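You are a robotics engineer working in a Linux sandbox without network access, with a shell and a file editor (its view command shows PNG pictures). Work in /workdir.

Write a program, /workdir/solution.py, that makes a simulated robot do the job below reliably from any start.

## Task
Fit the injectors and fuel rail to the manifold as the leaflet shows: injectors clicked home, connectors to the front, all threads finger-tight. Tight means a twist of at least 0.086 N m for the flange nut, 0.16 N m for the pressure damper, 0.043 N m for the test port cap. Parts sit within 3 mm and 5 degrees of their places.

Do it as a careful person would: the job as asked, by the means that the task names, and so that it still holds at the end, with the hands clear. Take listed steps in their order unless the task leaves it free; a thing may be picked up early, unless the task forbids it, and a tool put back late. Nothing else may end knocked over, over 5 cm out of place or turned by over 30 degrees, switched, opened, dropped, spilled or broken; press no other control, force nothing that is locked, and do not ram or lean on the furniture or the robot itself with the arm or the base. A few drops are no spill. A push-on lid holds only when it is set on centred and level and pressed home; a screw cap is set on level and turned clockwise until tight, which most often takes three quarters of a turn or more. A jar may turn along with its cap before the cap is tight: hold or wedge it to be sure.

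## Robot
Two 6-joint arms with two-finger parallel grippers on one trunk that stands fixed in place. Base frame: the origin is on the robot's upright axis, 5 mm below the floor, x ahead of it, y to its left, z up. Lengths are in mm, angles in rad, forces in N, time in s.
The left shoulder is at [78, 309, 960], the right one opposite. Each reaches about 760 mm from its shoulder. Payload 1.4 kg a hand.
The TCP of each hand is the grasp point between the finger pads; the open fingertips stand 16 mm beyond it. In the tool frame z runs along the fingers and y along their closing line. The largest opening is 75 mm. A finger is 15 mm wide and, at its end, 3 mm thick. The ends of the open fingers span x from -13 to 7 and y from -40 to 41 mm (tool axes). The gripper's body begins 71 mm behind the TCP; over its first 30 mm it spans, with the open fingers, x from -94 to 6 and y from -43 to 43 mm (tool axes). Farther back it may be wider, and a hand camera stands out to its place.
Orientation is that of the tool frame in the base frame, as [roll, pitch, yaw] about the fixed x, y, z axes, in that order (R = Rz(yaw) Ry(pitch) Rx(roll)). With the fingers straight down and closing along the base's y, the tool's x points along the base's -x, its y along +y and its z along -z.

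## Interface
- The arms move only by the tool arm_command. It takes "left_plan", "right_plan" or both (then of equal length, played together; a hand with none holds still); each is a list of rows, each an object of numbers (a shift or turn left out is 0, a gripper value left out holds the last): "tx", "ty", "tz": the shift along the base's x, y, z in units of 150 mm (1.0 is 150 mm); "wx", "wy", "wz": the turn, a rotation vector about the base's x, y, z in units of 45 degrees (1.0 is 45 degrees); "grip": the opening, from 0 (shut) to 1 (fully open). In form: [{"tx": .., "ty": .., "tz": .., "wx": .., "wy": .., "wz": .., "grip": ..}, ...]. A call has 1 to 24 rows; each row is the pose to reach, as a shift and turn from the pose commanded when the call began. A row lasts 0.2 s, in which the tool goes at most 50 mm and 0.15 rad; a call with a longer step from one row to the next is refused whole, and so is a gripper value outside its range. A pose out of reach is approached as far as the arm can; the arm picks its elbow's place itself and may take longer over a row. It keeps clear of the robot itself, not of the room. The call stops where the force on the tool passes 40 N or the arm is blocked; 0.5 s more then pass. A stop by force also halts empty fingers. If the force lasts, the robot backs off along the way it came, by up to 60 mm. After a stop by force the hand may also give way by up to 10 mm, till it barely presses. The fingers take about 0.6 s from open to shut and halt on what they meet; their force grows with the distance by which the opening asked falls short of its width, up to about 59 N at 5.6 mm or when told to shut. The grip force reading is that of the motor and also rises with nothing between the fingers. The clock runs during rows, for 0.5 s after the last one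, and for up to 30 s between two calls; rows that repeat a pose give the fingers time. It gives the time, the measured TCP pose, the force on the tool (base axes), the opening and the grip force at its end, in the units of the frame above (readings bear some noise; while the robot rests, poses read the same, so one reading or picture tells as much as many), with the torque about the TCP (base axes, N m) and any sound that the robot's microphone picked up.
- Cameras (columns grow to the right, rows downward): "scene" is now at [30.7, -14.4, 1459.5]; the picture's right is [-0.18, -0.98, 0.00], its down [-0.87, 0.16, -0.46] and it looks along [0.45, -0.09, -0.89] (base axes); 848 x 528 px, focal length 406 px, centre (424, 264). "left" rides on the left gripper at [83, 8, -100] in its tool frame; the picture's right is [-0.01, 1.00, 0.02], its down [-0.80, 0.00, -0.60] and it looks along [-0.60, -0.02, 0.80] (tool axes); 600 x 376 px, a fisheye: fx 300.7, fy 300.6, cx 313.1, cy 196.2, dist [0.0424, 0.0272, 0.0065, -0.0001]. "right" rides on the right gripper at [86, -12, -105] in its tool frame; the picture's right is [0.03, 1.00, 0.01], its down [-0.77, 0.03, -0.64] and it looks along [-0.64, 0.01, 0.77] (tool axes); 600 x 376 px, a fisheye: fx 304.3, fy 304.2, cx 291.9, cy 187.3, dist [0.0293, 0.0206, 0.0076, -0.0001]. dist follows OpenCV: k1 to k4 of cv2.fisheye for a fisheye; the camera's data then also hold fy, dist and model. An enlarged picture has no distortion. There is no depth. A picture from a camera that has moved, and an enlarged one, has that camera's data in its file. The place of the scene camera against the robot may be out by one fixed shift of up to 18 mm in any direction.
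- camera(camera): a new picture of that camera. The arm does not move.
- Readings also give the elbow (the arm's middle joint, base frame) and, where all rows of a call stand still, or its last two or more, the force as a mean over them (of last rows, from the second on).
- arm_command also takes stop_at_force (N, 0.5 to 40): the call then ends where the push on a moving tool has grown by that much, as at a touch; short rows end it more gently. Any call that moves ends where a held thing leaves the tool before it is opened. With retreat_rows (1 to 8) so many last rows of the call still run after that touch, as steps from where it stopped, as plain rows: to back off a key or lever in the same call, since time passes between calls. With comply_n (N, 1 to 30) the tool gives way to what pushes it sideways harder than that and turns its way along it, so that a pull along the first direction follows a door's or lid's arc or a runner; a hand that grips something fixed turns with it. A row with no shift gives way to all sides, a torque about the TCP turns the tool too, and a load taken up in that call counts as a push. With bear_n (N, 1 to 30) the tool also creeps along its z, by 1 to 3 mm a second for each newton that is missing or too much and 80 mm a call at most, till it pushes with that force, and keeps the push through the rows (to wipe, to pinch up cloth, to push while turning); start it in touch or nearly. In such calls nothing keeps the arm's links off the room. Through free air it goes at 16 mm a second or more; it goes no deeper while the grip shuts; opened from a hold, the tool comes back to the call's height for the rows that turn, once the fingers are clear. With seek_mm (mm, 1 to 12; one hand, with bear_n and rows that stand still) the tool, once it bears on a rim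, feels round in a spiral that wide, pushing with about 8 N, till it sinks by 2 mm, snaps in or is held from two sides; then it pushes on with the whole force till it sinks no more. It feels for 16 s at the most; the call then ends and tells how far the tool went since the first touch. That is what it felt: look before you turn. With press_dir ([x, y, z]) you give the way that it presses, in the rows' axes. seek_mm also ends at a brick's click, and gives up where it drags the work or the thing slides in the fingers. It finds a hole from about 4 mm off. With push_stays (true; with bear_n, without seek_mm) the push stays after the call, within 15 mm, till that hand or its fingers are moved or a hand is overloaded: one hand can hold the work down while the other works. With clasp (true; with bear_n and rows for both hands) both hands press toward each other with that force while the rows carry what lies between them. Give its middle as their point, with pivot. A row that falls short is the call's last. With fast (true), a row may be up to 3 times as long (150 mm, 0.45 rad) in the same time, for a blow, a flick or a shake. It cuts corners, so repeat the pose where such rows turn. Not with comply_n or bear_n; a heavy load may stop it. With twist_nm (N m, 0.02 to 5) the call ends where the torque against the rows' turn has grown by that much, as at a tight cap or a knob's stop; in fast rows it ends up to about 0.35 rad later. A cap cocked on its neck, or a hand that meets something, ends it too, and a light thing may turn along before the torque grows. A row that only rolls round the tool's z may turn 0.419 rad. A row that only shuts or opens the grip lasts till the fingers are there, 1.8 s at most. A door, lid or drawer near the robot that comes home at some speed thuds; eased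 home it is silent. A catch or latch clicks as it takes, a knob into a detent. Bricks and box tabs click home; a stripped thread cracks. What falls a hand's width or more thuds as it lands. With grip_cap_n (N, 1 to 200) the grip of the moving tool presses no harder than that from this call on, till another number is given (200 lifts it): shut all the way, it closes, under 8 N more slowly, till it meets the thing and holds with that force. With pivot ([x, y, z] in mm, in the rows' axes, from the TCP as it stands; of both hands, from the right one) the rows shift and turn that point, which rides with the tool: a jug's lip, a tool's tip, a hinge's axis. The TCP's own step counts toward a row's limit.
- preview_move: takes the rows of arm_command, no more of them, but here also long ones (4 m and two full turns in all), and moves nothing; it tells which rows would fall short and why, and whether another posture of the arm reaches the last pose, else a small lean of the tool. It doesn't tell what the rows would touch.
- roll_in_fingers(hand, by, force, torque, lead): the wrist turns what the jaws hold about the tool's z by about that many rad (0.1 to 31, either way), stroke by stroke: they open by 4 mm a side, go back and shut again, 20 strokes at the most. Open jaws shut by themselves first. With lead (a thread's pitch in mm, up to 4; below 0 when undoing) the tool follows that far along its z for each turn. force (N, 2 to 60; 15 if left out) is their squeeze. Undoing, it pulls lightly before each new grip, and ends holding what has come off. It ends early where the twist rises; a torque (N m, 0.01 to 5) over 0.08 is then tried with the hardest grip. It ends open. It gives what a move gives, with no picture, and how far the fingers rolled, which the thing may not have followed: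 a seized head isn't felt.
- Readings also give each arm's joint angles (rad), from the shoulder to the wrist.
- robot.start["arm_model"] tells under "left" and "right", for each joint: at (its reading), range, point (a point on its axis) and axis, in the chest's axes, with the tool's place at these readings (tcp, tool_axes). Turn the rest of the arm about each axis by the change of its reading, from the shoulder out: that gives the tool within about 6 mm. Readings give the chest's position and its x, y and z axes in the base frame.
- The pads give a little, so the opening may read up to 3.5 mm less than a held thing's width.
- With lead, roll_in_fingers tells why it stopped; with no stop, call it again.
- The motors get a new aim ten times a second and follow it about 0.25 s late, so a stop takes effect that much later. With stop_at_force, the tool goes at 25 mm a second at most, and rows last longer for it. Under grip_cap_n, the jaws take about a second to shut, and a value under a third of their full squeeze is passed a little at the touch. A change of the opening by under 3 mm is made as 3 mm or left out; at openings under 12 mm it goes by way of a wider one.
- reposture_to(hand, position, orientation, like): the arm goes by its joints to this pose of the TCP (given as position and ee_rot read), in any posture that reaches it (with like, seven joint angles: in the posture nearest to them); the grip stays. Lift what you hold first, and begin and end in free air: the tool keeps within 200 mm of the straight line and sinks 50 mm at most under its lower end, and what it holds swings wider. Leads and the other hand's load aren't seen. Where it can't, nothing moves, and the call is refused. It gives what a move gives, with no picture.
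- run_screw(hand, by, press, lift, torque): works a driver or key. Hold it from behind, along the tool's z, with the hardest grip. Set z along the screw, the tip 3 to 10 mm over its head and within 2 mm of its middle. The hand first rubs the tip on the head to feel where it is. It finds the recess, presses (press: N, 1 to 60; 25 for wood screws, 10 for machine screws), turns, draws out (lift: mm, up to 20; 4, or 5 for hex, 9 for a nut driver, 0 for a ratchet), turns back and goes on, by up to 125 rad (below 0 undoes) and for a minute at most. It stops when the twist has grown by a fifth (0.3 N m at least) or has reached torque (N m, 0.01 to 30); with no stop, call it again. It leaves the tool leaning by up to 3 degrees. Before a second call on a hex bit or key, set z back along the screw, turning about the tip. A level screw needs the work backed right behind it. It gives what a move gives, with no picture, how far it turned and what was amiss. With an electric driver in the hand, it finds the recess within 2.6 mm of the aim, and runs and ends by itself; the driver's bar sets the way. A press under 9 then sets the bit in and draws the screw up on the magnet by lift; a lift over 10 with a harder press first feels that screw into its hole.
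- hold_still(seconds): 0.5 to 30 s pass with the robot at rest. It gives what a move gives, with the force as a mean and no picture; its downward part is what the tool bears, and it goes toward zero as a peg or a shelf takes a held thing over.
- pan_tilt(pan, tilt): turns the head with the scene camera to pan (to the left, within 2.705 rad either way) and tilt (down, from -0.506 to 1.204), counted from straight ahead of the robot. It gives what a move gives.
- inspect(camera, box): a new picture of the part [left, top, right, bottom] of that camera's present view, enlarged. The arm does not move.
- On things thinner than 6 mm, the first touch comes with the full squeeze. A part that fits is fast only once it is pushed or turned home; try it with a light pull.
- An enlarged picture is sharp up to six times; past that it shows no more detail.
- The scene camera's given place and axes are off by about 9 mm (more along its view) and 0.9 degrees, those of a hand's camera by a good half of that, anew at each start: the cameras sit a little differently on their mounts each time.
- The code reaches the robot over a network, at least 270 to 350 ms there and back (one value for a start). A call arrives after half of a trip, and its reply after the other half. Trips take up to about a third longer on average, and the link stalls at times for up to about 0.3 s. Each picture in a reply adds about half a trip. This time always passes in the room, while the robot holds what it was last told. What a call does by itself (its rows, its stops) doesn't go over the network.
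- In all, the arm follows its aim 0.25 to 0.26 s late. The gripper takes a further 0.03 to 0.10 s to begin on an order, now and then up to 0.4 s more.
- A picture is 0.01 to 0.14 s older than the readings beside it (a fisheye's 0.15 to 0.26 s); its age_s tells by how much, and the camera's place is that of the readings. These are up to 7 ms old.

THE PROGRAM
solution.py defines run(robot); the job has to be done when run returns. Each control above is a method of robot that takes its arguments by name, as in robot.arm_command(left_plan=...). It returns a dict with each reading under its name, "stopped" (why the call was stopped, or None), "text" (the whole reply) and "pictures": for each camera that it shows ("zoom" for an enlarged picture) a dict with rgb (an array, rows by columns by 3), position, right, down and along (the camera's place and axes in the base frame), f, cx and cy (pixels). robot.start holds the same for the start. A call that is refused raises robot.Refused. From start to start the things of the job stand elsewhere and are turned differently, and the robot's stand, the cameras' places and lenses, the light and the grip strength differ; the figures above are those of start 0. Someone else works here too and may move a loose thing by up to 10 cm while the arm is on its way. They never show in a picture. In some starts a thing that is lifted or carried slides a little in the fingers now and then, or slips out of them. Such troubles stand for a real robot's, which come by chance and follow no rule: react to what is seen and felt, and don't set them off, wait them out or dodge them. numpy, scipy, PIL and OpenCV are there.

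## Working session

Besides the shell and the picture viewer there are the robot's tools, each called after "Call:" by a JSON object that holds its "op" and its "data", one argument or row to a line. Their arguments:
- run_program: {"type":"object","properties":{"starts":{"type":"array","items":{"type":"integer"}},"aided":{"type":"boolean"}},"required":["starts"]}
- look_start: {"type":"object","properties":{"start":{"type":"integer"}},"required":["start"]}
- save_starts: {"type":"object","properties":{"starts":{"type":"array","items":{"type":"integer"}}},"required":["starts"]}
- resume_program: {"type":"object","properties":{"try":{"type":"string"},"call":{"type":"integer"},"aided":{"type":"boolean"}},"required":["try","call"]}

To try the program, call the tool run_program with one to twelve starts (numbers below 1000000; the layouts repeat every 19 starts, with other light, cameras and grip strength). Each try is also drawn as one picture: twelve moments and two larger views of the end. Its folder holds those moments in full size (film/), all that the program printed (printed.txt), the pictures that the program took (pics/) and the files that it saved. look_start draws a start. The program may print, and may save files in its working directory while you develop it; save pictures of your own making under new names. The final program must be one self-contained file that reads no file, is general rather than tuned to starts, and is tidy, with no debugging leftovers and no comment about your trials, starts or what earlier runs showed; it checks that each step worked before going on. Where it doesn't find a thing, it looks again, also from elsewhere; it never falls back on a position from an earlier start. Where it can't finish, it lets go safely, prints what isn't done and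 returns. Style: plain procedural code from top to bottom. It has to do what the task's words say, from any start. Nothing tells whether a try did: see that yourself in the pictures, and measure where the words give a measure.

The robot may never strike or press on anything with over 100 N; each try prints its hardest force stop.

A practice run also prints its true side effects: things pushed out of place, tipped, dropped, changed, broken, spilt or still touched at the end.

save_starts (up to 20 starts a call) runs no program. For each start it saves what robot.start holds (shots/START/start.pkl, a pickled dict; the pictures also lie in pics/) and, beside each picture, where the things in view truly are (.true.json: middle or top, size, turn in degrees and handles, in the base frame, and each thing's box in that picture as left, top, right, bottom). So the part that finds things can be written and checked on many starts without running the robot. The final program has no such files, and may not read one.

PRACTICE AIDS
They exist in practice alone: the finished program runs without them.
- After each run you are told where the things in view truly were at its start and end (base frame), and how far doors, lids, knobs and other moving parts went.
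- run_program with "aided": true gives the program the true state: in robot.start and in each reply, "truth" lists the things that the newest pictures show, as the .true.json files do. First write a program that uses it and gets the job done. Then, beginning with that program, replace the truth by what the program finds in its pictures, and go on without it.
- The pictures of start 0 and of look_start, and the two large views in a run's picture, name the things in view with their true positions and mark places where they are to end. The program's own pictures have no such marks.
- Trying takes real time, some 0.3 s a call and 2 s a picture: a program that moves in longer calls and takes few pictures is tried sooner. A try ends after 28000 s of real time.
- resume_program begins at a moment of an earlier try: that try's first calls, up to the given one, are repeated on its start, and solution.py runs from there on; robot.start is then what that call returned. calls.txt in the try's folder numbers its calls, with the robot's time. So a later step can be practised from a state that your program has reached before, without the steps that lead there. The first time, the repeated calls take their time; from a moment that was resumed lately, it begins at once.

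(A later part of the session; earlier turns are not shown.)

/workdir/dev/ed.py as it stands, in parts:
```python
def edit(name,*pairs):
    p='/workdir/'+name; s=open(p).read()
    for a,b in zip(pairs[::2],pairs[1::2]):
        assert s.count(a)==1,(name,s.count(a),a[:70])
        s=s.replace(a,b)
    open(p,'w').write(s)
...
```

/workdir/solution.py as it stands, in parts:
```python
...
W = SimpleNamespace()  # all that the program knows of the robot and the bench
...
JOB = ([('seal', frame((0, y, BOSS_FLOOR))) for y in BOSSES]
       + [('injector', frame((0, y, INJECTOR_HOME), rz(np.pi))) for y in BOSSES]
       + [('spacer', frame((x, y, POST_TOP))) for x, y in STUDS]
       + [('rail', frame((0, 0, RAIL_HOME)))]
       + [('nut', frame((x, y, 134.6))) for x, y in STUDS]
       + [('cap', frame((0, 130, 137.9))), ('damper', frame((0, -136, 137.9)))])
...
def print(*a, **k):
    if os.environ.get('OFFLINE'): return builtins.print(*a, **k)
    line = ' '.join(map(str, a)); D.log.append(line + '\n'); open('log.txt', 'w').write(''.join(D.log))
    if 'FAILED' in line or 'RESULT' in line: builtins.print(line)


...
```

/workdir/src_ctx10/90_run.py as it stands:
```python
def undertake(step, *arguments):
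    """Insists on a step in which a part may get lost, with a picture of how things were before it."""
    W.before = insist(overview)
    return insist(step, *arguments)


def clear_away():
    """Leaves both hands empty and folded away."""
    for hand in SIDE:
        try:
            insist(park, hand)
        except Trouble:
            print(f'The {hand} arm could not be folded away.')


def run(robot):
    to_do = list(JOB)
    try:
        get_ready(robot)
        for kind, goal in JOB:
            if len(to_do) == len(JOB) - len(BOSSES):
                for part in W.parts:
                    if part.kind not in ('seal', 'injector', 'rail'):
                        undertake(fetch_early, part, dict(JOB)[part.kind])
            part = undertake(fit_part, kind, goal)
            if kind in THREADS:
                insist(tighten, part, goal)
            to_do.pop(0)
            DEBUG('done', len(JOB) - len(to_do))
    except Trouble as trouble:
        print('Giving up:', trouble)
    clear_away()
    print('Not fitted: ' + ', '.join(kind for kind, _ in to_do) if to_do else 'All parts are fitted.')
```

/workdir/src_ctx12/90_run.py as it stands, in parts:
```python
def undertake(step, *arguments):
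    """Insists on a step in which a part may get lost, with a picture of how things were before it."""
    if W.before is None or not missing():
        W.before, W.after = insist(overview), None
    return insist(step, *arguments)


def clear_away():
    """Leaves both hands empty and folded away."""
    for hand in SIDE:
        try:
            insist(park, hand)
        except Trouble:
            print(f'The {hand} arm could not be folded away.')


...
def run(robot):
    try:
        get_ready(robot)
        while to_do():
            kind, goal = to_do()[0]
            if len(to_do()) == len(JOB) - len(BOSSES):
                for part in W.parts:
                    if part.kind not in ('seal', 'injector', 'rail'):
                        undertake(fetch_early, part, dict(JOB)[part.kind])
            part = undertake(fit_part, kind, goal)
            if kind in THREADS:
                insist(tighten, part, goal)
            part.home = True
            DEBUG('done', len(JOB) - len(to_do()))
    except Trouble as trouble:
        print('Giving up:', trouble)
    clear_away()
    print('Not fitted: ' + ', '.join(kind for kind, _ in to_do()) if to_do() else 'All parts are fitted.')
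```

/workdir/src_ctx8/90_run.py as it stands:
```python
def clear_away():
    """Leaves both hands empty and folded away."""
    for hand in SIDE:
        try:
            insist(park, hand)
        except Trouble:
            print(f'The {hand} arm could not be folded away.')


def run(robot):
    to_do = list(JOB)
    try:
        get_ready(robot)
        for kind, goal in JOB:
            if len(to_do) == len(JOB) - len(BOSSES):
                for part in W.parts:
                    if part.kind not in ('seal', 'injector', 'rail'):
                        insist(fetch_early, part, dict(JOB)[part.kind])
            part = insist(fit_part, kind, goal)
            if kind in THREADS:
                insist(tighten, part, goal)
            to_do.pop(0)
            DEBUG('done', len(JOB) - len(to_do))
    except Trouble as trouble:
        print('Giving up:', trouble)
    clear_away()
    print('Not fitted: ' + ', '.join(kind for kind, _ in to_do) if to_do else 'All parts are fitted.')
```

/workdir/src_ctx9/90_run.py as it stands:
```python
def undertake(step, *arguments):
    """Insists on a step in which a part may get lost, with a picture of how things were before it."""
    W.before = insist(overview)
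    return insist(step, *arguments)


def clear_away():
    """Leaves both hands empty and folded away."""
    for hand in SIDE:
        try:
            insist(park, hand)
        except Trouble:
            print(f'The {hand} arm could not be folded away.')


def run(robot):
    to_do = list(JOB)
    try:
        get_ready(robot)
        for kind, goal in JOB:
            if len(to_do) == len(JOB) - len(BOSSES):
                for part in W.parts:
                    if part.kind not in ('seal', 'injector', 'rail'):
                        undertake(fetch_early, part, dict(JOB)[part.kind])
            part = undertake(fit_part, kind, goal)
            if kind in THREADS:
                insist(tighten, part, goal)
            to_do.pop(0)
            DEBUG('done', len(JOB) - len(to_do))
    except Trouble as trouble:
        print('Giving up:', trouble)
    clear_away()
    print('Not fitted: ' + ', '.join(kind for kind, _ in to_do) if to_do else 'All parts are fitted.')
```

```bash
cd /workdir && cp -r src src_ctx13 && python - <<'E'
exec(open('/workdir/dev/ed.py').read())
edit('src/90_run.py', '''                for part in W.parts:
                    if part.kind not in ('seal', 'injector', 'rail'):
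                        undertake(fetch_early, part, dict(JOB)[part.kind])
''', '''                clear_corners()
''', '''def clear_away():''', '''def clear_corners():
    """Fetches the parts that the assembly would shut in; one that cannot be had now is tried again in its turn."""
    for part in W.parts:
        try:
            if part.kind not in ('seal', 'injector', 'rail'):
                undertake(fetch_early, part, dict(JOB)[part.kind])
        except Trouble:
            print(f'The {part.kind} could not be brought out.')


def clear_away():''')
E
./fin.sh && cp solution.py dev/final_v4.py && nproc
```

```text
2164 solution.py
2
```

Call:
{"op": "run_program", "data": {
  "starts": [252,253,254,255,256,257,258,259,260,261,262,263]
}}

```text
start 252: the program ran to its end; ended at 1877 s after 966 calls; force stops 0; side effects: none; picture: runs/069_start252/film.png
truly, at the start (base frame, mm): injector seal middle [240.0, 166.0, 747.0], turned -115.0 degrees; injector seal middle [493.0, -232.0, 747.0], turned -37.0 degrees; injector seal middle [320.0, 494.0, 747.0], turned -32.0 degrees; injector seal middle [265.0, 35.0, 747.0], turned -7.0 degrees; fuel rail middle [341.0, 11.0, 770.0], turned -86.0 degrees; rail spacer middle [295.0, -182.0, 754.0], turned -71.0 degrees; rail spacer middle [675.0, -262.0, 754.0], turned 133.0 degrees; orange injector middle [356.0, 260.0, 783.0], turned -156.0 degrees; orange injector middle [403.0, 264.0, 783.0], turned -168.0 degrees; orange injector middle [446.0, 267.0, 783.0], turned -150.0 degrees; orange injector middle [494.0, 271.0, 783.0], turned -164.0 degrees; flange nut middle [466.0, 340.0, 747.0], turned 105.0 degrees; flange nut middle [427.0, -222.0, 747.0], turned 160.0 degrees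; pressure damper middle [572.0, -277.0, 760.0], turned 55.0 degrees; test port cap middle [363.0, -365.0, 749.0], turned -59.0 degrees
truly, at the end (base frame, mm): injector seal middle [425.0, 56.0, 795.0], turned -164.0 degrees; injector seal middle [439.0, -119.0, 795.0], turned -16.0 degrees; injector seal middle [418.0, 144.0, 795.0], turned -93.0 degrees; injector seal middle [432.0, -32.0, 795.0], turned 23.0 degrees; fuel rail middle [446.0, 29.0, 865.0], turned -86.0 degrees; rail spacer middle [473.0, -73.0, 858.0], turned 161.0 degrees; orange injector middle [423.0, -32.0, 818.0], turned -86.0 degrees; orange injector middle [409.0, 143.0, 818.0], turned -85.0 degrees; orange injector middle [416.0, 56.0, 818.0], turned -85.0 degrees; orange injector middle [430.0, -120.0, 818.0], turned -86.0 degrees; flange nut middle [459.0, 103.0, 881.0], turned 162.0 degrees; flange nut middle [473.0, -72.0, 881.0], turned -80.0 degrees; pressure damper middle [438.0, -124.0, 898.0], turned 83.0 degrees; test port cap middle [418.0, 142.0, 887.0], turned 91.0 degrees
All parts are fitted.

start 253: the program ran to its end; ended at 1817 s after 926 calls; force stops 0; side effects: none; picture: runs/069_start253/film.png
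truly, at the start (base frame, mm): injector seal middle [301.0, -426.0, 744.0], turned -5.0 degrees; injector seal middle [328.0, -563.0, 744.0], turned -116.0 degrees; injector seal middle [376.0, -508.0, 744.0], turned -22.0 degrees; injector seal middle [439.0, 296.0, 744.0], turned 175.0 degrees; fuel rail middle [378.0, -165.0, 766.0], turned -94.0 degrees; rail spacer middle [504.0, -391.0, 750.0], turned 67.0 degrees; rail spacer middle [638.0, 38.0, 750.0], turned -120.0 degrees; orange injector middle [426.0, 80.0, 780.0], turned -164.0 degrees; orange injector middle [474.0, 77.0, 780.0], turned -176.0 degrees; orange injector middle [517.0, 74.0, 780.0], turned -158.0 degrees; orange injector middle [565.0, 72.0, 780.0], turned -172.0 degrees; flange nut middle [308.0, -181.0, 743.0], turned 100.0 degrees; flange nut middle [700.0, -540.0, 743.0], turned -102.0 degrees; pressure damper middle [600.0, -272.0, 756.0], turned -59.0 degrees; test port cap middle [642.0, -258.0, 746.0], turned 147.0 degrees
truly, at the end (base frame, mm): injector seal middle [467.0, -132.0, 792.0], turned -12.0 degrees; injector seal middle [455.0, -308.0, 792.0], turned 174.0 degrees; injector seal middle [461.0, -220.0, 792.0], turned 28.0 degrees; injector seal middle [472.0, -44.0, 792.0], turned 134.0 degrees; fuel rail middle [484.0, -162.0, 861.0], turned -94.0 degrees; rail spacer middle [495.0, -266.0, 854.0], turned 47.0 degrees; rail spacer middle [508.0, -90.0, 854.0], turned -140.0 degrees; orange injector middle [463.0, -44.0, 815.0], turned -93.0 degrees; orange injector middle [458.0, -132.0, 815.0], turned -92.0 degrees; orange injector middle [453.0, -219.0, 815.0], turned -92.0 degrees; orange injector middle [447.0, -307.0, 815.0], turned -92.0 degrees;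 flange nut middle [507.0, -90.0, 878.0], turned -114.0 degrees; flange nut middle [496.0, -266.0, 878.0], turned -16.0 degrees; pressure damper middle [455.0, -312.0, 895.0], turned 7.0 degrees; test port cap middle [471.0, -46.0, 884.0], turned -143.0 degrees
All parts are fitted.

start 254: the program ran to its end; ended at 1881 s after 990 calls; force stops 0; side effects: none; picture: runs/069_start254/film.png
truly, at the start (base frame, mm): injector seal middle [329.0, 380.0, 748.0], turned 106.0 degrees; injector seal middle [626.0, -213.0, 748.0], turned 153.0 degrees; injector seal middle [301.0, -44.0, 748.0], turned -58.0 degrees; injector seal middle [302.0, 285.0, 748.0], turned 14.0 degrees; fuel rail middle [360.0, -16.0, 771.0], turned -92.0 degrees; rail spacer middle [390.0, -446.0, 755.0], turned -64.0 degrees; rail spacer middle [464.0, -428.0, 755.0], turned 104.0 degrees; orange injector middle [402.0, 230.0, 784.0], turned -162.0 degrees; orange injector middle [450.0, 228.0, 784.0], turned -174.0 degrees; orange injector middle [493.0, 226.0, 784.0], turned -156.0 degrees; orange injector middle [541.0, 225.0, 784.0], turned -170.0 degrees; flange nut middle [408.0, 379.0, 747.0], turned -108.0 degrees; flange nut middle [721.0, 114.0, 747.0], turned 28.0 degrees; pressure damper middle [431.0, -234.0, 761.0], turned 65.0 degrees; test port cap middle [486.0, -363.0, 750.0], turned 38.0 degrees
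truly, at the end (base frame, mm): injector seal middle [451.0, 107.0, 796.0], turned -20.0 degrees; injector seal middle [442.0, -157.0, 796.0], turned 161.0 degrees; injector seal middle [445.0, -69.0, 796.0], turned -89.0 degrees; fuel rail middle [466.0, -10.0, 866.0], turned -92.0 degrees; rail spacer middle [480.0, -114.0, 859.0], turned -24.0 degrees; orange injector middle [439.0, 19.0, 819.0], turned -92.0 degrees; orange injector middle [442.0, 107.0, 819.0], turned -92.0 degrees; orange injector middle [436.0, -68.0, 819.0], turned -92.0 degrees; orange injector middle [433.0, -157.0, 819.0], turned -90.0 degrees; flange nut middle [487.0, 62.0, 882.0], turned -113.0 degrees; flange nut middle [481.0, -114.0, 882.0], turned 95.0 degrees; pressure damper middle [441.0, -161.0, 899.0], turned -132.0 degrees; test port cap middle [450.0, 105.0, 888.0], turned -141.0 degrees
Trouble: the seal is no longer where it was
All parts are fitted.

start 255: the program ran to its end; ended at 1563 s after 823 calls; force stops 0; side effects: none; picture: runs/069_start255/film.png
truly, at the start (base frame, mm): injector seal middle [405.0, -382.0, 747.0], turned -121.0 degrees; injector seal middle [433.0, 222.0, 747.0], turned 111.0 degrees; injector seal middle [348.0, 357.0, 747.0], turned 163.0 degrees; injector seal middle [382.0, 296.0, 747.0], turned -119.0 degrees; fuel rail middle [405.0, -87.0, 769.0], turned -87.0 degrees; rail spacer middle [781.0, -357.0, 753.0], turned 79.0 degrees; rail spacer middle [462.0, -362.0, 753.0], turned -106.0 degrees; orange injector middle [389.0, 143.0, 751.0], turned 7.0 degrees; orange injector middle [472.0, 165.0, 783.0], turned -169.0 degrees; orange injector middle [515.0, 167.0, 783.0], turned -151.0 degrees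; orange injector middle [563.0, 170.0, 783.0], turned -165.0 degrees; flange nut middle [348.0, 170.0, 746.0], turned -129.0 degrees; flange nut middle [664.0, -119.0, 746.0], turned -1.0 degrees; pressure damper middle [694.0, -275.0, 760.0], turned -163.0 degrees
truly, at the end (base frame, mm): injector seal middle [499.0, -220.0, 795.0], turned -94.0 degrees; injector seal middle [494.0, -132.0, 795.0], turned 50.0 degrees; injector seal middle [484.0, 44.0, 795.0], turned 91.0 degrees; injector seal middle [489.0, -44.0, 795.0], turned 161.0 degrees; fuel rail middle [510.0, -72.0, 864.0], turned -87.0 degrees; rail spacer middle [535.0, -173.0, 857.0], turned 97.0 degrees; orange injector middle [491.0, -220.0, 818.0], turned -87.0 degrees; orange injector middle [481.0, -44.0, 818.0], turned -87.0 degrees; orange injector middle [475.0, 44.0, 818.0], turned -86.0 degrees; orange injector middle [486.0, -132.0, 818.0], turned -87.0 degrees; flange nut middle [524.0, 2.0, 888.0], turned 96.0 degrees; flange nut middle [571.0, -324.0, 746.0], turned 17.0 degrees; pressure damper middle [694.0, -275.0, 760.0], turned -163.0 degrees; test port cap middle [568.0, -361.0, 749.0], turned -11.0 degrees
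Trouble: the seal does not sit right
Trouble: the nut is not between the fingers
Trouble: the nut is not between the fingers
Trouble: the nut is not between the fingers
Trouble: the nut is not between the fingers
Trouble: the nut is not between the fingers
Trouble: the nut is not between the fingers
Giving up: a step went wrong too often
Not fitted: nut, nut, cap, damper

start 256: the program ran to its end; ended at 1922 s after 975 calls; force stops 0; side effects: none; picture: runs/069_start256/film.png
truly, at the start (base frame, mm): injector seal middle [328.0, -454.0, 741.0], turned 167.0 degrees; injector seal middle [422.0, 298.0, 741.0], turned 20.0 degrees; injector seal middle [334.0, 119.0, 741.0], turned -90.0 degrees; injector seal middle [674.0, 178.0, 741.0], turned -118.0 degrees; fuel rail middle [345.0, -88.0, 764.0], turned -97.0 degrees; rail spacer middle [535.0, -497.0, 748.0], turned -102.0 degrees; rail spacer middle [488.0, -320.0, 748.0], turned -149.0 degrees; orange injector middle [389.0, 156.0, 777.0], turned 83.0 degrees; orange injector middle [455.0, 149.0, 777.0], turned -179.0 degrees; orange injector middle [498.0, 143.0, 777.0], turned -161.0 degrees; orange injector middle [545.0, 138.0, 777.0], turned -175.0 degrees; flange nut middle [331.0, 252.0, 741.0], turned 118.0 degrees; flange nut middle [458.0, -431.0, 741.0], turned -61.0 degrees; pressure damper middle [330.0, -313.0, 754.0], turned -28.0 degrees; test port cap middle [517.0, -387.0, 743.0], turned -124.0 degrees
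truly, at the end (base frame, mm): injector seal middle [415.0, -235.0, 789.0], turned 76.0 degrees; injector seal middle [446.0, 28.0, 790.0], turned 39.0 degrees; injector seal middle [425.0, -147.0, 790.0], turned -131.0 degrees; injector seal middle [435.0, -60.0, 789.0], turned 44.0 degrees; fuel rail middle [451.0, -91.0, 859.0], turned -97.0 degrees; rail spacer middle [457.0, -196.0, 852.0], turned -72.0 degrees; orange injector middle [417.0, -146.0, 813.0], turned -98.0 degrees; orange injector middle [427.0, -59.0, 813.0], turned -97.0 degrees; orange injector middle [437.0, 28.0, 813.0], turned -94.0 degrees; orange injector middle [406.0, -233.0, 813.0], turned -97.0 degrees; flange nut middle [478.0, -20.0, 876.0], turned 132.0 degrees; flange nut middle [457.0, -195.0, 876.0], turned 78.0 degrees; pressure damper middle [414.0, -239.0, 892.0], turned 83.0 degrees; test port cap middle [445.0, 25.0, 881.0], turned -14.0 degrees
Trouble: the seal does not sit right
All parts are fitted.

start 257: the program ran to its end; ended at 1999 s after 1101 calls; force stops 0; side effects: none; picture: runs/069_start257/film.png
truly, at the start (base frame, mm): injector seal middle [348.0, 184.0, 746.0], turned 176.0 degrees; injector seal middle [536.0, -239.0, 746.0], turned -123.0 degrees; injector seal middle [641.0, -339.0, 746.0], turned -37.0 degrees; injector seal middle [357.0, 289.0, 746.0], turned -33.0 degrees; fuel rail middle [419.0, -32.0, 768.0], turned -86.0 degrees; rail spacer middle [474.0, -375.0, 752.0], turned -155.0 degrees; orange injector middle [435.0, 217.0, 782.0], turned -156.0 degrees; orange injector middle [482.0, 221.0, 782.0], turned -168.0 degrees; orange injector middle [526.0, 223.0, 782.0], turned -150.0 degrees;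 orange injector middle [573.0, 227.0, 782.0], turned -164.0 degrees; flange nut middle [632.0, 188.0, 745.0], turned 139.0 degrees; flange nut middle [419.0, -341.0, 745.0], turned -18.0 degrees; pressure damper middle [470.0, -290.0, 759.0], turned 1.0 degrees; test port cap middle [349.0, 382.0, 748.0], turned -111.0 degrees
truly, at the end (base frame, mm): injector seal middle [502.0, 13.0, 794.0], turned -123.0 degrees; injector seal middle [509.0, -75.0, 794.0], turned 87.0 degrees; injector seal middle [515.0, -163.0, 794.0], turned -5.0 degrees; injector seal middle [496.0, 101.0, 794.0], turned -83.0 degrees; fuel rail middle [524.0, -15.0, 863.0], turned -86.0 degrees; rail spacer middle [550.0, -116.0, 856.0], turned 54.0 degrees; rail spacer middle [537.0, 60.0, 856.0], turned -115.0 degrees; orange injector middle [507.0, -164.0, 817.0], turned -85.0 degrees; orange injector middle [494.0, 12.0, 817.0], turned -86.0 degrees; orange injector middle [488.0, 100.0, 817.0], turned -86.0 degrees; orange injector middle [500.0, -76.0, 817.0], turned -86.0 degrees; flange nut middle [537.0, 59.0, 880.0], turned -112.0 degrees; flange nut middle [550.0, -116.0, 880.0], turned -1.0 degrees; pressure damper middle [515.0, -167.0, 897.0], turned 74.0 degrees; test port cap middle [496.0, 98.0, 886.0], turned -12.0 degrees
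Trouble: the nut is no longer where it was
All parts are fitted.

start 258: the program ran to its end; ended at 1743 s after 898 calls; force stops 0; side effects: none; picture: runs/069_start258/film.png
truly, at the start (base frame, mm): injector seal middle [554.0, -57.0, 750.0], turned -62.0 degrees; injector seal middle [436.0, 606.0, 750.0], turned -124.0 degrees; injector seal middle [382.0, 523.0, 750.0], turned -86.0 degrees; injector seal middle [527.0, 250.0, 750.0], turned 75.0 degrees; fuel rail middle [288.0, 184.0, 772.0], turned -95.0 degrees; rail spacer middle [532.0, 203.0, 756.0], turned -87.0 degrees; rail spacer middle [527.0, 33.0, 756.0], turned -177.0 degrees; orange injector middle [345.0, 427.0, 786.0], turned -165.0 degrees; orange injector middle [392.0, 423.0, 786.0], turned -177.0 degrees; orange injector middle [436.0, 418.0, 786.0], turned -159.0 degrees; orange injector middle [483.0, 414.0, 786.0], turned -173.0 degrees; flange nut middle [254.0, 493.0, 749.0], turned 25.0 degrees; flange nut middle [304.0, -196.0, 749.0], turned -41.0 degrees; pressure damper middle [532.0, -17.0, 762.0], turned 75.0 degrees; test port cap middle [262.0, -94.0, 752.0], turned 137.0 degrees; carb cleaner can middle [727.0, -415.0, 852.0], turned -114.0 degrees
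truly, at the end (base frame, mm): injector seal middle [361.0, 39.0, 798.0], turned -17.0 degrees; injector seal middle [386.0, 302.0, 798.0], turned -164.0 degrees; injector seal middle [378.0, 214.0, 798.0], turned 126.0 degrees; injector seal middle [369.0, 127.0, 798.0], turned 66.0 degrees; fuel rail middle [394.0, 184.0, 867.0], turned -95.0 degrees; rail spacer middle [420.0, 254.0, 860.0], turned -97.0 degrees; orange injector middle [369.0, 215.0, 821.0], turned -94.0 degrees; orange injector middle [378.0, 303.0, 821.0], turned -96.0 degrees; orange injector middle [361.0, 127.0, 821.0], turned -94.0 degrees; orange injector middle [353.0, 40.0, 821.0], turned -95.0 degrees; flange nut middle [420.0, 254.0, 884.0], turned 121.0 degrees; flange nut middle [403.0, 79.0, 884.0], turned 62.0 degrees; pressure damper middle [360.0, 35.0, 901.0], turned 114.0 degrees; test port cap middle [386.0, 300.0, 890.0], turned -63.0 degrees
Trouble: the seal did not stay where it was put
All parts are fitted.

start 259: the program ran to its end; ended at 2336 s after 1314 calls; force stops 0; side effects: none; picture: runs/069_start259/film.png
truly, at the start (base frame, mm): injector seal middle [483.0, 380.0, 741.0], turned 178.0 degrees; injector seal middle [415.0, 367.0, 741.0], turned -6.0 degrees; injector seal middle [650.0, 465.0, 741.0], turned 132.0 degrees; injector seal middle [402.0, -267.0, 741.0], turned -73.0 degrees; fuel rail middle [429.0, 67.0, 763.0], turned -88.0 degrees; rail spacer middle [449.0, -183.0, 747.0], turned -21.0 degrees; rail spacer middle [557.0, -279.0, 747.0], turned 9.0 degrees; orange injector middle [453.0, 315.0, 777.0], turned -158.0 degrees; orange injector middle [500.0, 317.0, 777.0], turned -170.0 degrees; orange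 injector middle [544.0, 318.0, 777.0], turned -152.0 degrees; orange injector middle [592.0, 321.0, 777.0], turned -166.0 degrees; flange nut middle [503.0, 482.0, 740.0], turned -72.0 degrees; flange nut middle [510.0, -300.0, 740.0], turned 160.0 degrees; pressure damper middle [650.0, -54.0, 754.0], turned -97.0 degrees
truly, at the end (base frame, mm): injector seal middle [514.0, 108.0, 789.0], turned 137.0 degrees; injector seal middle [517.0, 20.0, 789.0], turned -65.0 degrees; injector seal middle [510.0, 196.0, 789.0], turned 102.0 degrees; injector seal middle [521.0, -67.0, 789.0], turned -102.0 degrees; fuel rail middle [534.0, 81.0, 858.0], turned -88.0 degrees; rail spacer middle [550.0, 154.0, 851.0], turned 10.0 degrees; rail spacer middle [557.0, -22.0, 851.0], turned 39.0 degrees; orange injector middle [502.0, 196.0, 812.0], turned -86.0 degrees; orange injector middle [509.0, 20.0, 812.0], turned -88.0 degrees; orange injector middle [512.0, -68.0, 812.0], turned -87.0 degrees; orange injector middle [505.0, 108.0, 812.0], turned -87.0 degrees; flange nut middle [550.0, 154.0, 875.0], turned -40.0 degrees; flange nut middle [557.0, -22.0, 875.0], turned -49.0 degrees; pressure damper middle [520.0, -71.0, 892.0], turned -80.0 degrees; test port cap middle [510.0, 194.0, 881.0], turned 152.0 degrees
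Trouble: the hand was stopped short of the cap
Trouble: the injector could not be lined up
Trouble: the robot refused a call: the rows must be a list of 1 to 24 entries
All parts are fitted.

start 260: the program ran to its end; ended at 1931 s after 971 calls; force stops 0; side effects: none; picture: runs/069_start260/film.png
truly, at the start (base frame, mm): injector seal middle [544.0, 277.0, 754.0], turned -76.0 degrees; injector seal middle [335.0, 572.0, 754.0], turned 20.0 degrees; injector seal middle [513.0, -194.0, 754.0], turned -178.0 degrees; injector seal middle [498.0, 393.0, 754.0], turned -166.0 degrees; fuel rail middle [342.0, 86.0, 777.0], turned -87.0 degrees; rail spacer middle [497.0, -306.0, 761.0], turned -17.0 degrees; rail spacer middle [673.0, -174.0, 761.0], turned 76.0 degrees; orange injector middle [368.0, 344.0, 790.0], turned 28.0 degrees; orange injector middle [412.0, 337.0, 790.0], turned -169.0 degrees; orange injector middle [455.0, 338.0, 790.0], turned -151.0 degrees; orange injector middle [503.0, 341.0, 790.0], turned -165.0 degrees; flange nut middle [482.0, 447.0, 753.0], turned -52.0 degrees; flange nut middle [603.0, -59.0, 753.0], turned 68.0 degrees; pressure damper middle [410.0, -172.0, 767.0], turned -159.0 degrees; test port cap middle [345.0, -112.0, 756.0], turned -155.0 degrees
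truly, at the end (base frame, mm): injector seal middle [431.0, 40.0, 802.0], turned -65.0 degrees; injector seal middle [423.0, 216.0, 802.0], turned 150.0 degrees; injector seal middle [436.0, -47.0, 802.0], turned 20.0 degrees; fuel rail middle [448.0, 100.0, 872.0], turned -87.0 degrees; rail spacer middle [471.0, -2.0, 865.0], turned 17.0 degrees; rail spacer middle [463.0, 175.0, 865.0], turned 111.0 degrees; orange injector middle [414.0, 216.0, 825.0], turned -88.0 degrees; orange injector middle [419.0, 128.0, 825.0], turned -87.0 degrees; orange injector middle [423.0, 40.0, 825.0], turned -87.0 degrees; orange injector middle [427.0, -48.0, 825.0], turned -87.0 degrees; flange nut middle [463.0, 174.0, 888.0], turned -68.0 degrees; flange nut middle [471.0, -2.0, 888.0], turned 131.0 degrees; pressure damper middle [435.0, -52.0, 905.0], turned -88.0 degrees; test port cap middle [423.0, 214.0, 894.0], turned 25.0 degrees
Trouble: the nut is no longer where it was
All parts are fitted.

start 261: the program ran to its end; ended at 1942 s after 967 calls; force stops 0; side effects: none; picture: runs/069_start261/film.png
truly, at the start (base frame, mm): injector seal middle [320.0, -305.0, 739.0], turned 44.0 degrees; injector seal middle [455.0, -442.0, 739.0], turned -2.0 degrees; injector seal middle [373.0, 361.0, 739.0], turned 126.0 degrees; injector seal middle [491.0, 215.0, 739.0], turned -168.0 degrees; fuel rail middle [386.0, -108.0, 762.0], turned -89.0 degrees; rail spacer middle [417.0, -504.0, 746.0], turned 65.0 degrees; orange injector middle [386.0, 113.0, 745.0], turned -67.0 degrees; orange injector middle [462.0, 141.0, 775.0], turned -171.0 degrees; orange injector middle [505.0, 141.0, 775.0], turned -153.0 degrees; orange injector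 middle [553.0, 143.0, 775.0], turned -167.0 degrees; flange nut middle [438.0, -342.0, 739.0], turned -38.0 degrees; flange nut middle [463.0, 370.0, 739.0], turned 4.0 degrees; pressure damper middle [549.0, -325.0, 752.0], turned 167.0 degrees; test port cap middle [376.0, 195.0, 742.0], turned 71.0 degrees
truly, at the end (base frame, mm): injector seal middle [473.0, -156.0, 788.0], turned 174.0 degrees; injector seal middle [476.0, -244.0, 787.0], turned 25.0 degrees; injector seal middle [469.0, 20.0, 788.0], turned 137.0 degrees; injector seal middle [472.0, -68.0, 787.0], turned 162.0 degrees; fuel rail middle [491.0, -96.0, 857.0], turned -89.0 degrees; rail spacer middle [511.0, -199.0, 850.0], turned 105.0 degrees; orange injector middle [467.0, -244.0, 811.0], turned -88.0 degrees; orange injector middle [463.0, -68.0, 811.0], turned -90.0 degrees; orange injector middle [461.0, 20.0, 811.0], turned -91.0 degrees; orange injector middle [465.0, -156.0, 811.0], turned -86.0 degrees; flange nut middle [512.0, -199.0, 874.0], turned 47.0 degrees; flange nut middle [508.0, -23.0, 874.0], turned 58.0 degrees; pressure damper middle [475.0, -248.0, 890.0], turned -79.0 degrees; test port cap middle [469.0, 18.0, 880.0], turned 51.0 degrees
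All parts are fitted.

start 262: the program ran to its end; ended at 2176 s after 1163 calls; force stops 0; side effects: none; picture: runs/069_start262/film.png
truly, at the start (base frame, mm): injector seal middle [357.0, 390.0, 744.0], turned -3.0 degrees; injector seal middle [446.0, -245.0, 744.0], turned -148.0 degrees; injector seal middle [591.0, 235.0, 744.0], turned -1.0 degrees; fuel rail middle [295.0, 5.0, 767.0], turned -92.0 degrees; rail spacer middle [293.0, -226.0, 751.0], turned 136.0 degrees; orange injector middle [336.0, 252.0, 780.0], turned -162.0 degrees; orange injector middle [384.0, 251.0, 780.0], turned -174.0 degrees; orange injector middle [427.0, 249.0, 780.0], turned -156.0 degrees; orange injector middle [473.0, 310.0, 757.0], turned 1.0 degrees; flange nut middle [340.0, -334.0, 744.0], turned -50.0 degrees; pressure damper middle [309.0, -436.0, 757.0], turned 144.0 degrees; test port cap middle [412.0, -231.0, 747.0], turned 9.0 degrees
truly, at the end (base frame, mm): injector seal middle [385.0, 130.0, 792.0], turned -56.0 degrees; injector seal middle [377.0, -135.0, 793.0], turned -90.0 degrees; injector seal middle [383.0, 42.0, 793.0], turned 149.0 degrees; injector seal middle [380.0, -46.0, 792.0], turned -139.0 degrees; fuel rail middle [401.0, 12.0, 862.0], turned -92.0 degrees; rail spacer middle [416.0, -92.0, 855.0], turned -167.0 degrees; rail spacer middle [422.0, 84.0, 855.0], turned 175.0 degrees; orange injector middle [377.0, 130.0, 816.0], turned -93.0 degrees; orange injector middle [374.0, 42.0, 816.0], turned -91.0 degrees; orange injector middle [372.0, -46.0, 816.0], turned -92.0 degrees; orange injector middle [369.0, -134.0, 816.0], turned -92.0 degrees; flange nut middle [417.0, -92.0, 879.0],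 turned 95.0 degrees; flange nut middle [422.0, 84.0, 879.0], turned -144.0 degrees; pressure damper middle [377.0, -139.0, 895.0], turned 18.0 degrees; test port cap middle [385.0, 127.0, 885.0], turned -171.0 degrees
Trouble: the seal is not where it was left
Trouble: the arm was stopped on its way
Trouble: the damper is not between the fingers
Trouble: the damper is not between the fingers
All parts are fitted.

start 263: the program ran to its end; ended at 2033 s after 1073 calls; force stops 0; side effects: none; picture: runs/069_start263/film.png
truly, at the start (base frame, mm): injector seal middle [415.0, 316.0, 753.0], turned -52.0 degrees; injector seal middle [656.0, 145.0, 753.0], turned 106.0 degrees; injector seal middle [628.0, 310.0, 753.0], turned 20.0 degrees; injector seal middle [389.0, -374.0, 753.0], turned 1.0 degrees; fuel rail middle [399.0, 13.0, 776.0], turned -90.0 degrees; rail spacer middle [613.0, -396.0, 760.0], turned -62.0 degrees; rail spacer middle [329.0, 9.0, 760.0], turned 176.0 degrees; orange injector middle [431.0, 261.0, 789.0], turned -160.0 degrees; orange injector middle [479.0, 261.0, 789.0], turned -172.0 degrees; orange injector middle [523.0, 261.0, 789.0], turned -154.0 degrees; orange injector middle [570.0, 262.0, 789.0], turned -168.0 degrees; flange nut middle [326.0, -323.0, 752.0], turned 59.0 degrees; pressure damper middle [429.0, -289.0, 766.0], turned 28.0 degrees; test port cap middle [542.0, -258.0, 755.0], turned -27.0 degrees
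truly, at the end (base frame, mm): injector seal middle [485.0, 140.0, 801.0], turned -92.0 degrees; injector seal middle [486.0, -36.0, 801.0], turned 89.0 degrees; injector seal middle [485.0, 52.0, 801.0], turned -10.0 degrees; fuel rail middle [505.0, 23.0, 871.0], turned -90.0 degrees; rail spacer middle [523.0, -80.0, 864.0], turned -32.0 degrees; rail spacer middle [522.0, 96.0, 864.0], turned -153.0 degrees; orange injector middle [476.0, 140.0, 824.0], turned -88.0 degrees; orange injector middle [477.0, -36.0, 824.0], turned -90.0 degrees; orange injector middle [477.0, 52.0, 824.0], turned -88.0 degrees; orange injector middle [478.0, -124.0, 824.0], turned -88.0 degrees; flange nut middle [524.0, -80.0, 887.0], turned -123.0 degrees; flange nut middle [523.0, 96.0, 887.0], turned 46.0 degrees; pressure damper middle [485.0, -128.0, 904.0], turned 110.0 degrees; test port cap middle [485.0, 138.0, 893.0], turned 93.0 degrees
Trouble: the nut is not between the fingers
Trouble: the nut is not between the fingers
All parts are fitted.
```

```bash
cd /workdir && cat runs/069_start255/printed.txt; ls runs/069_start255; ls runs/069_start255/pics | grep png | tail -75 | tr '\n' ' '; cat dev/zs.py; cat dev/x11.py; cat dev/dbg_run.py
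```

```text
Trouble: the seal does not sit right
Trouble: the nut is not between the fingers
Trouble: the nut is not between the fingers
Trouble: the nut is not between the fingers
Trouble: the nut is not between the fingers
Trouble: the nut is not between the fingers
Trouble: the nut is not between the fingers
Giving up: a step went wrong too often
Not fitted: nut, nut, cap, damper
calls.txt
film
film.png
pics
printed.txt
solution.py
612_zoom.png 615_right.png 616_zoom.png 620_zoom.png 628_right.png 629_zoom.png 635_right.png 636_zoom.png 639_right.png 640_zoom.png 645_right.png 646_zoom.png 649_right.png 650_zoom.png 655_right.png 656_zoom.png 658_zoom.png 661_right.png 662_zoom.png 670_zoom.png 681_right.png 682_zoom.png 687_right.png 688_zoom.png 691_right.png 692_zoom.png 697_right.png 698_zoom.png 700_zoom.png 703_right.png 704_right.png 708_right.png 714_right.png 715_right.png 718_right.png 719_right.png 724_right.png 725_right.png 727_zoom.png 731_right.png 732_zoom.png 738_zoom.png 748_right.png 749_zoom.png 753_right.png 754_zoom.png 757_right.png 758_zoom.png 762_right.png 763_zoom.png 777_left.png 778_zoom.png 783_right.png 784_zoom.png 789_zoom.png 800_left.png 801_zoom.png 804_left.png 805_zoom.png 810_zoom.png 817_left.png 818_zoom.png 823_right.png 824_zoom.png 830_zoom.png 849_left.png 850_zoom.png 853_left.png 854_zoom.png 857_zoom.png 866_left.png 867_zoom.png 873_right.png 874_zoom.png 877_zoom.png # zs.py RUN from to [all] : sheet of the enlarged pictures between two calls
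exec(open('/workdir/dev/lib.py').read())
ps=pics_of(sys.argv[1]); a,b=map(int,sys.argv[2:4]); ims=[]
w=int(os.environ.get('WID',160))
for k in ps:
    if a<=k<=b and ('zoom' in ps[k] or len(sys.argv)>4):
        im=cv2.imread(ps[k]); im=cv2.resize(im,(w,w),interpolation=cv2.INTER_AREA); cv2.putText(im,str(k),(3,15),0,.5,(0,255,255),2); ims.append(im)
print(len(ims)); mont(ims,os.environ.get('OUT','/workdir/pics/v.png'),1440//w,w,gain=1.4)
# resume from a state of an unaided run: the first HOME parts are in place
def get_ready(robot):
    global survey
    pics = {}
    for c in ('scene', 'left', 'right'):
        r = robot.camera(camera=c); pics[c] = r['pictures'][c]
    wrapped = Counting(robot); wrapped.start = {**robot.start, **r, 'pictures': pics}
    D.M = None
    true_survey = survey
    def survey(*a):
        global survey
        for part, (kind, goal) in list(zip(W.parts, JOB))[:HOME]: part.T, part.home = goal, True
        for part in W.parts:
            if part.kind == LOST: part.T = frame((-600, 0, 0))
        survey = true_survey
        survey(*a)
        for part in W.parts:
            if part.kind == LOST: part.T = None; look_closely(part, [LOST_AT, LOST_AT])
    real_ready(wrapped)
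    for part in W.parts: say(part.kind, *([part.T[:3, 3], round(lean_of(part.T))] if part.T is not None else ['MISSING']))
    checkpoint('00')


real_run, real_ready = run, get_ready
def get_ready(robot):
    if RESUME:
        restore(robot, RESUME); return
    D.M = true_bench(robot.start['truth']) if 'truth' in robot.start else None
    real_ready(Counting(robot)); show_state(D.M)
    say('HANDS', W.hands)
    for part in W.parts: say(part.kind, *([part.T[:3, 3], round(lean_of(part.T)), 'yaw', round(heading(part.T[:3, 0]) / DEG), truth_of(part)] if part.T is not None else ['MISSING']))
    checkpoint('00')
class Enough(Exception): pass
real_DEBUG = DEBUG
def DEBUG(what, *a):
    if what != 'done': return real_DEBUG(what, *a)
    checkpoint(f'{a[0]:02d}')
    if a[0] >= LAST: raise Enough()
real_insist = insist
def insist(step, *a):
    if step in (park, overview): return real_insist(step, *a)
    if len(D.troubles) > MOST_TROUBLES: raise Trouble('too many troubles for a test')
    return real_insist(step, *a)
def run(robot):
    import traceback
    try: real_run(robot)
    except Enough: pass
    except Exception as e: say('FAILED', repr(e), [f'{f.name}:{f.lineno}' for f in traceback.extract_tb(e.__traceback__)][1:])
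    try:
        pic = snap('scene', np.array([0, 0, 90.]), 280); cv2.imwrite('s_end.jpg', np.clip(pic['rgb'][:, :, ::-1] * 1.4, 0, 255).astype(np.uint8))
        for part in W.parts:
            if part.home: say('END', part.kind, part.T[:3, 3], truth_of(part))
    except Exception as e: say('no end picture', repr(e))
    checkpoint('end'); say('RESULT home', sum(p.home for p in W.parts), 'real', round(time.time() - D.t0), 'cpu', round(time.process_time()), 'robot', W.reading['time'], 'troubles', len(D.troubles))
RESUME, FIRST, LAST, MOST_TROUBLES = None, 0, 99, 12
```

View /workdir/runs/069_start255/film.png

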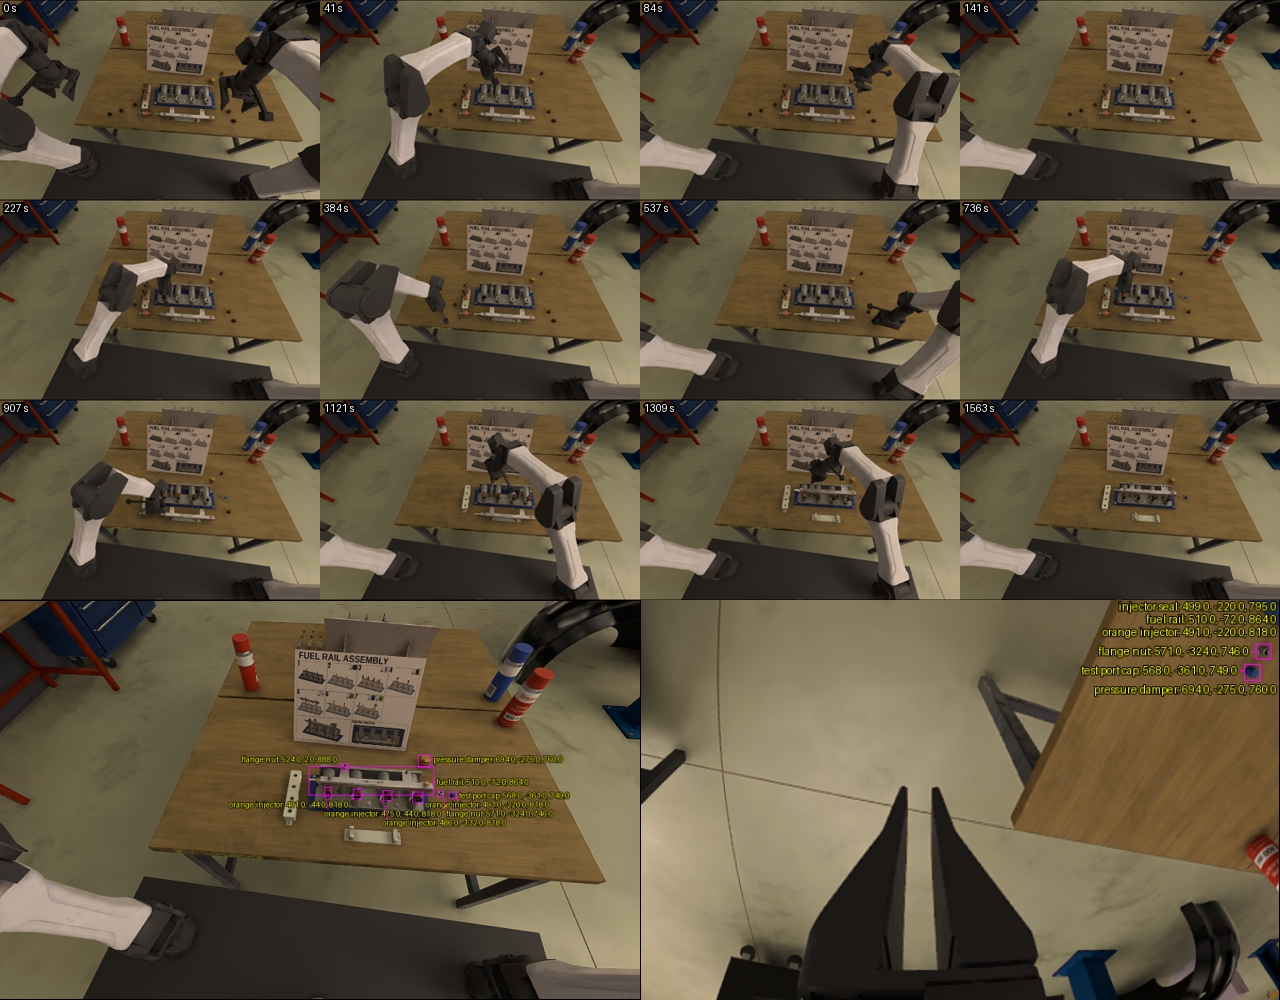

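```bash
cd /workdir && WID=240 python dev/zs.py 069_start255 670 823 && sed -n 670,823p runs/069_start255/calls.txt | awk '{printf "%s:%s:%s ", $1,$2,substr($4,1,3)}'
```

```text
21
670:1272.5:arm 671:1273.8:arm 672:1274.2:cam 673:1274.9:ins 674:1276.6:arm 675:1277.8:arm 676:1280.4:arm 677:1281.5:arm 678:1282.6:arm 679:1283.0:ins 680:1284.6:arm 681:1285.7:arm 682:1286.8:arm 683:1287.9:arm 684:1289.5:arm 685:1291.2:arm 686:1292.5:arm 687:1296.3:arm 688:1297.8:arm 689:1298.3:cam 690:1299.0:ins 691:1300.5:arm 692:1301.6:arm 693:1302.7:arm 694:1303.2:cam 695:1304.0:ins 696:1305.6:arm 697:1306.7:arm 698:1307.1:cam 699:1307.8:ins 700:1309.4:arm 701:1310.5:arm 702:1311.0:cam 703:1311.7:ins 704:1315.1:arm 705:1319.5:arm 706:1321.4:arm 707:1322.5:arm 708:1323.7:arm 709:1324.8:arm 710:1328.5:arm 711:1329.7:arm 712:1330.8:arm 713:1336.6:arm 714:1342.8:arm 715:1344.1:arm 716:1345.6:arm 717:1346.1:cam 718:1346.9:ins 719:1357.3:arm 720:1358.6:arm 721:1364.1:arm 722:1365.4:arm 723:1365.8:cam 724:1366.6:ins 725:1368.3:arm 726:1369.4:arm 727:1370.5:arm 728:1371.6:arm 729:1372.0:ins 730:1373.5:arm 731:1374.6:arm 732:1376.1:arm 733:1377.2:arm 734:1378.6:arm 735:1380.0:arm 736:1386.0:arm 737:1392.2:arm 738:1394.1:arm 739:1394.5:cam 740:1395.3:ins 741:1401.2:arm 742:1405.6:arm 743:1406.0:cam 744:1406.8:ins 745:1408.5:arm 746:1409.7:arm 747:1410.8:arm 748:1411.9:arm 749:1412.3:ins 750:1413.8:arm 751:1415.4:arm 752:1417.0:arm 753:1418.5:arm 754:1423.7:arm 755:1425.2:arm 756:1425.6:cam 757:1426.4:ins 758:1436.5:arm 759:1438.3:arm 760:1444.5:arm 761:1445.8:arm 762:1446.2:cam 763:1446.9:ins 764:1448.7:arm 765:1449.7:arm 766:1450.8:arm 767:1451.9:arm 768:1452.3:ins 769:1453.8:arm 770:1454.9:arm 771:1456.5:arm 772:1457.6:arm 773:1459.9:arm 774:1464.3:arm 775:1466.2:arm 776:1467.5:arm 777:1468.7:arm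 778:1469.7:arm 779:1470.9:arm 780:1473.2:arm 781:1474.4:arm 782:1475.7:arm 783:1477.0:arm 784:1482.9:arm 785:1489.1:arm 786:1491.0:arm 787:1491.4:cam 788:1492.3:ins 789:1498.4:arm 790:1502.3:arm 791:1502.7:cam 792:1503.5:ins 793:1505.2:arm 794:1506.3:arm 795:1506.7:ins 796:1508.2:arm 797:1509.4:arm 798:1511.0:arm 799:1512.7:arm 800:1514.1:arm 801:1515.4:arm 802:1519.5:arm 803:1521.4:arm 804:1521.8:cam 805:1522.6:ins 806:1533.0:arm 807:1534.6:arm 808:1540.2:arm 809:1541.9:arm 810:1542.3:cam 811:1543.2:ins 812:1544.9:arm 813:1546.0:arm 814:1546.4:ins 815:1547.9:arm 816:1549.0:arm 817:1550.1:arm 818:1551.2:arm 819:1552.9:arm 820:1554.0:arm 821:1556.0:arm 822:1557.3:arm 823:1562.8:arm 
```

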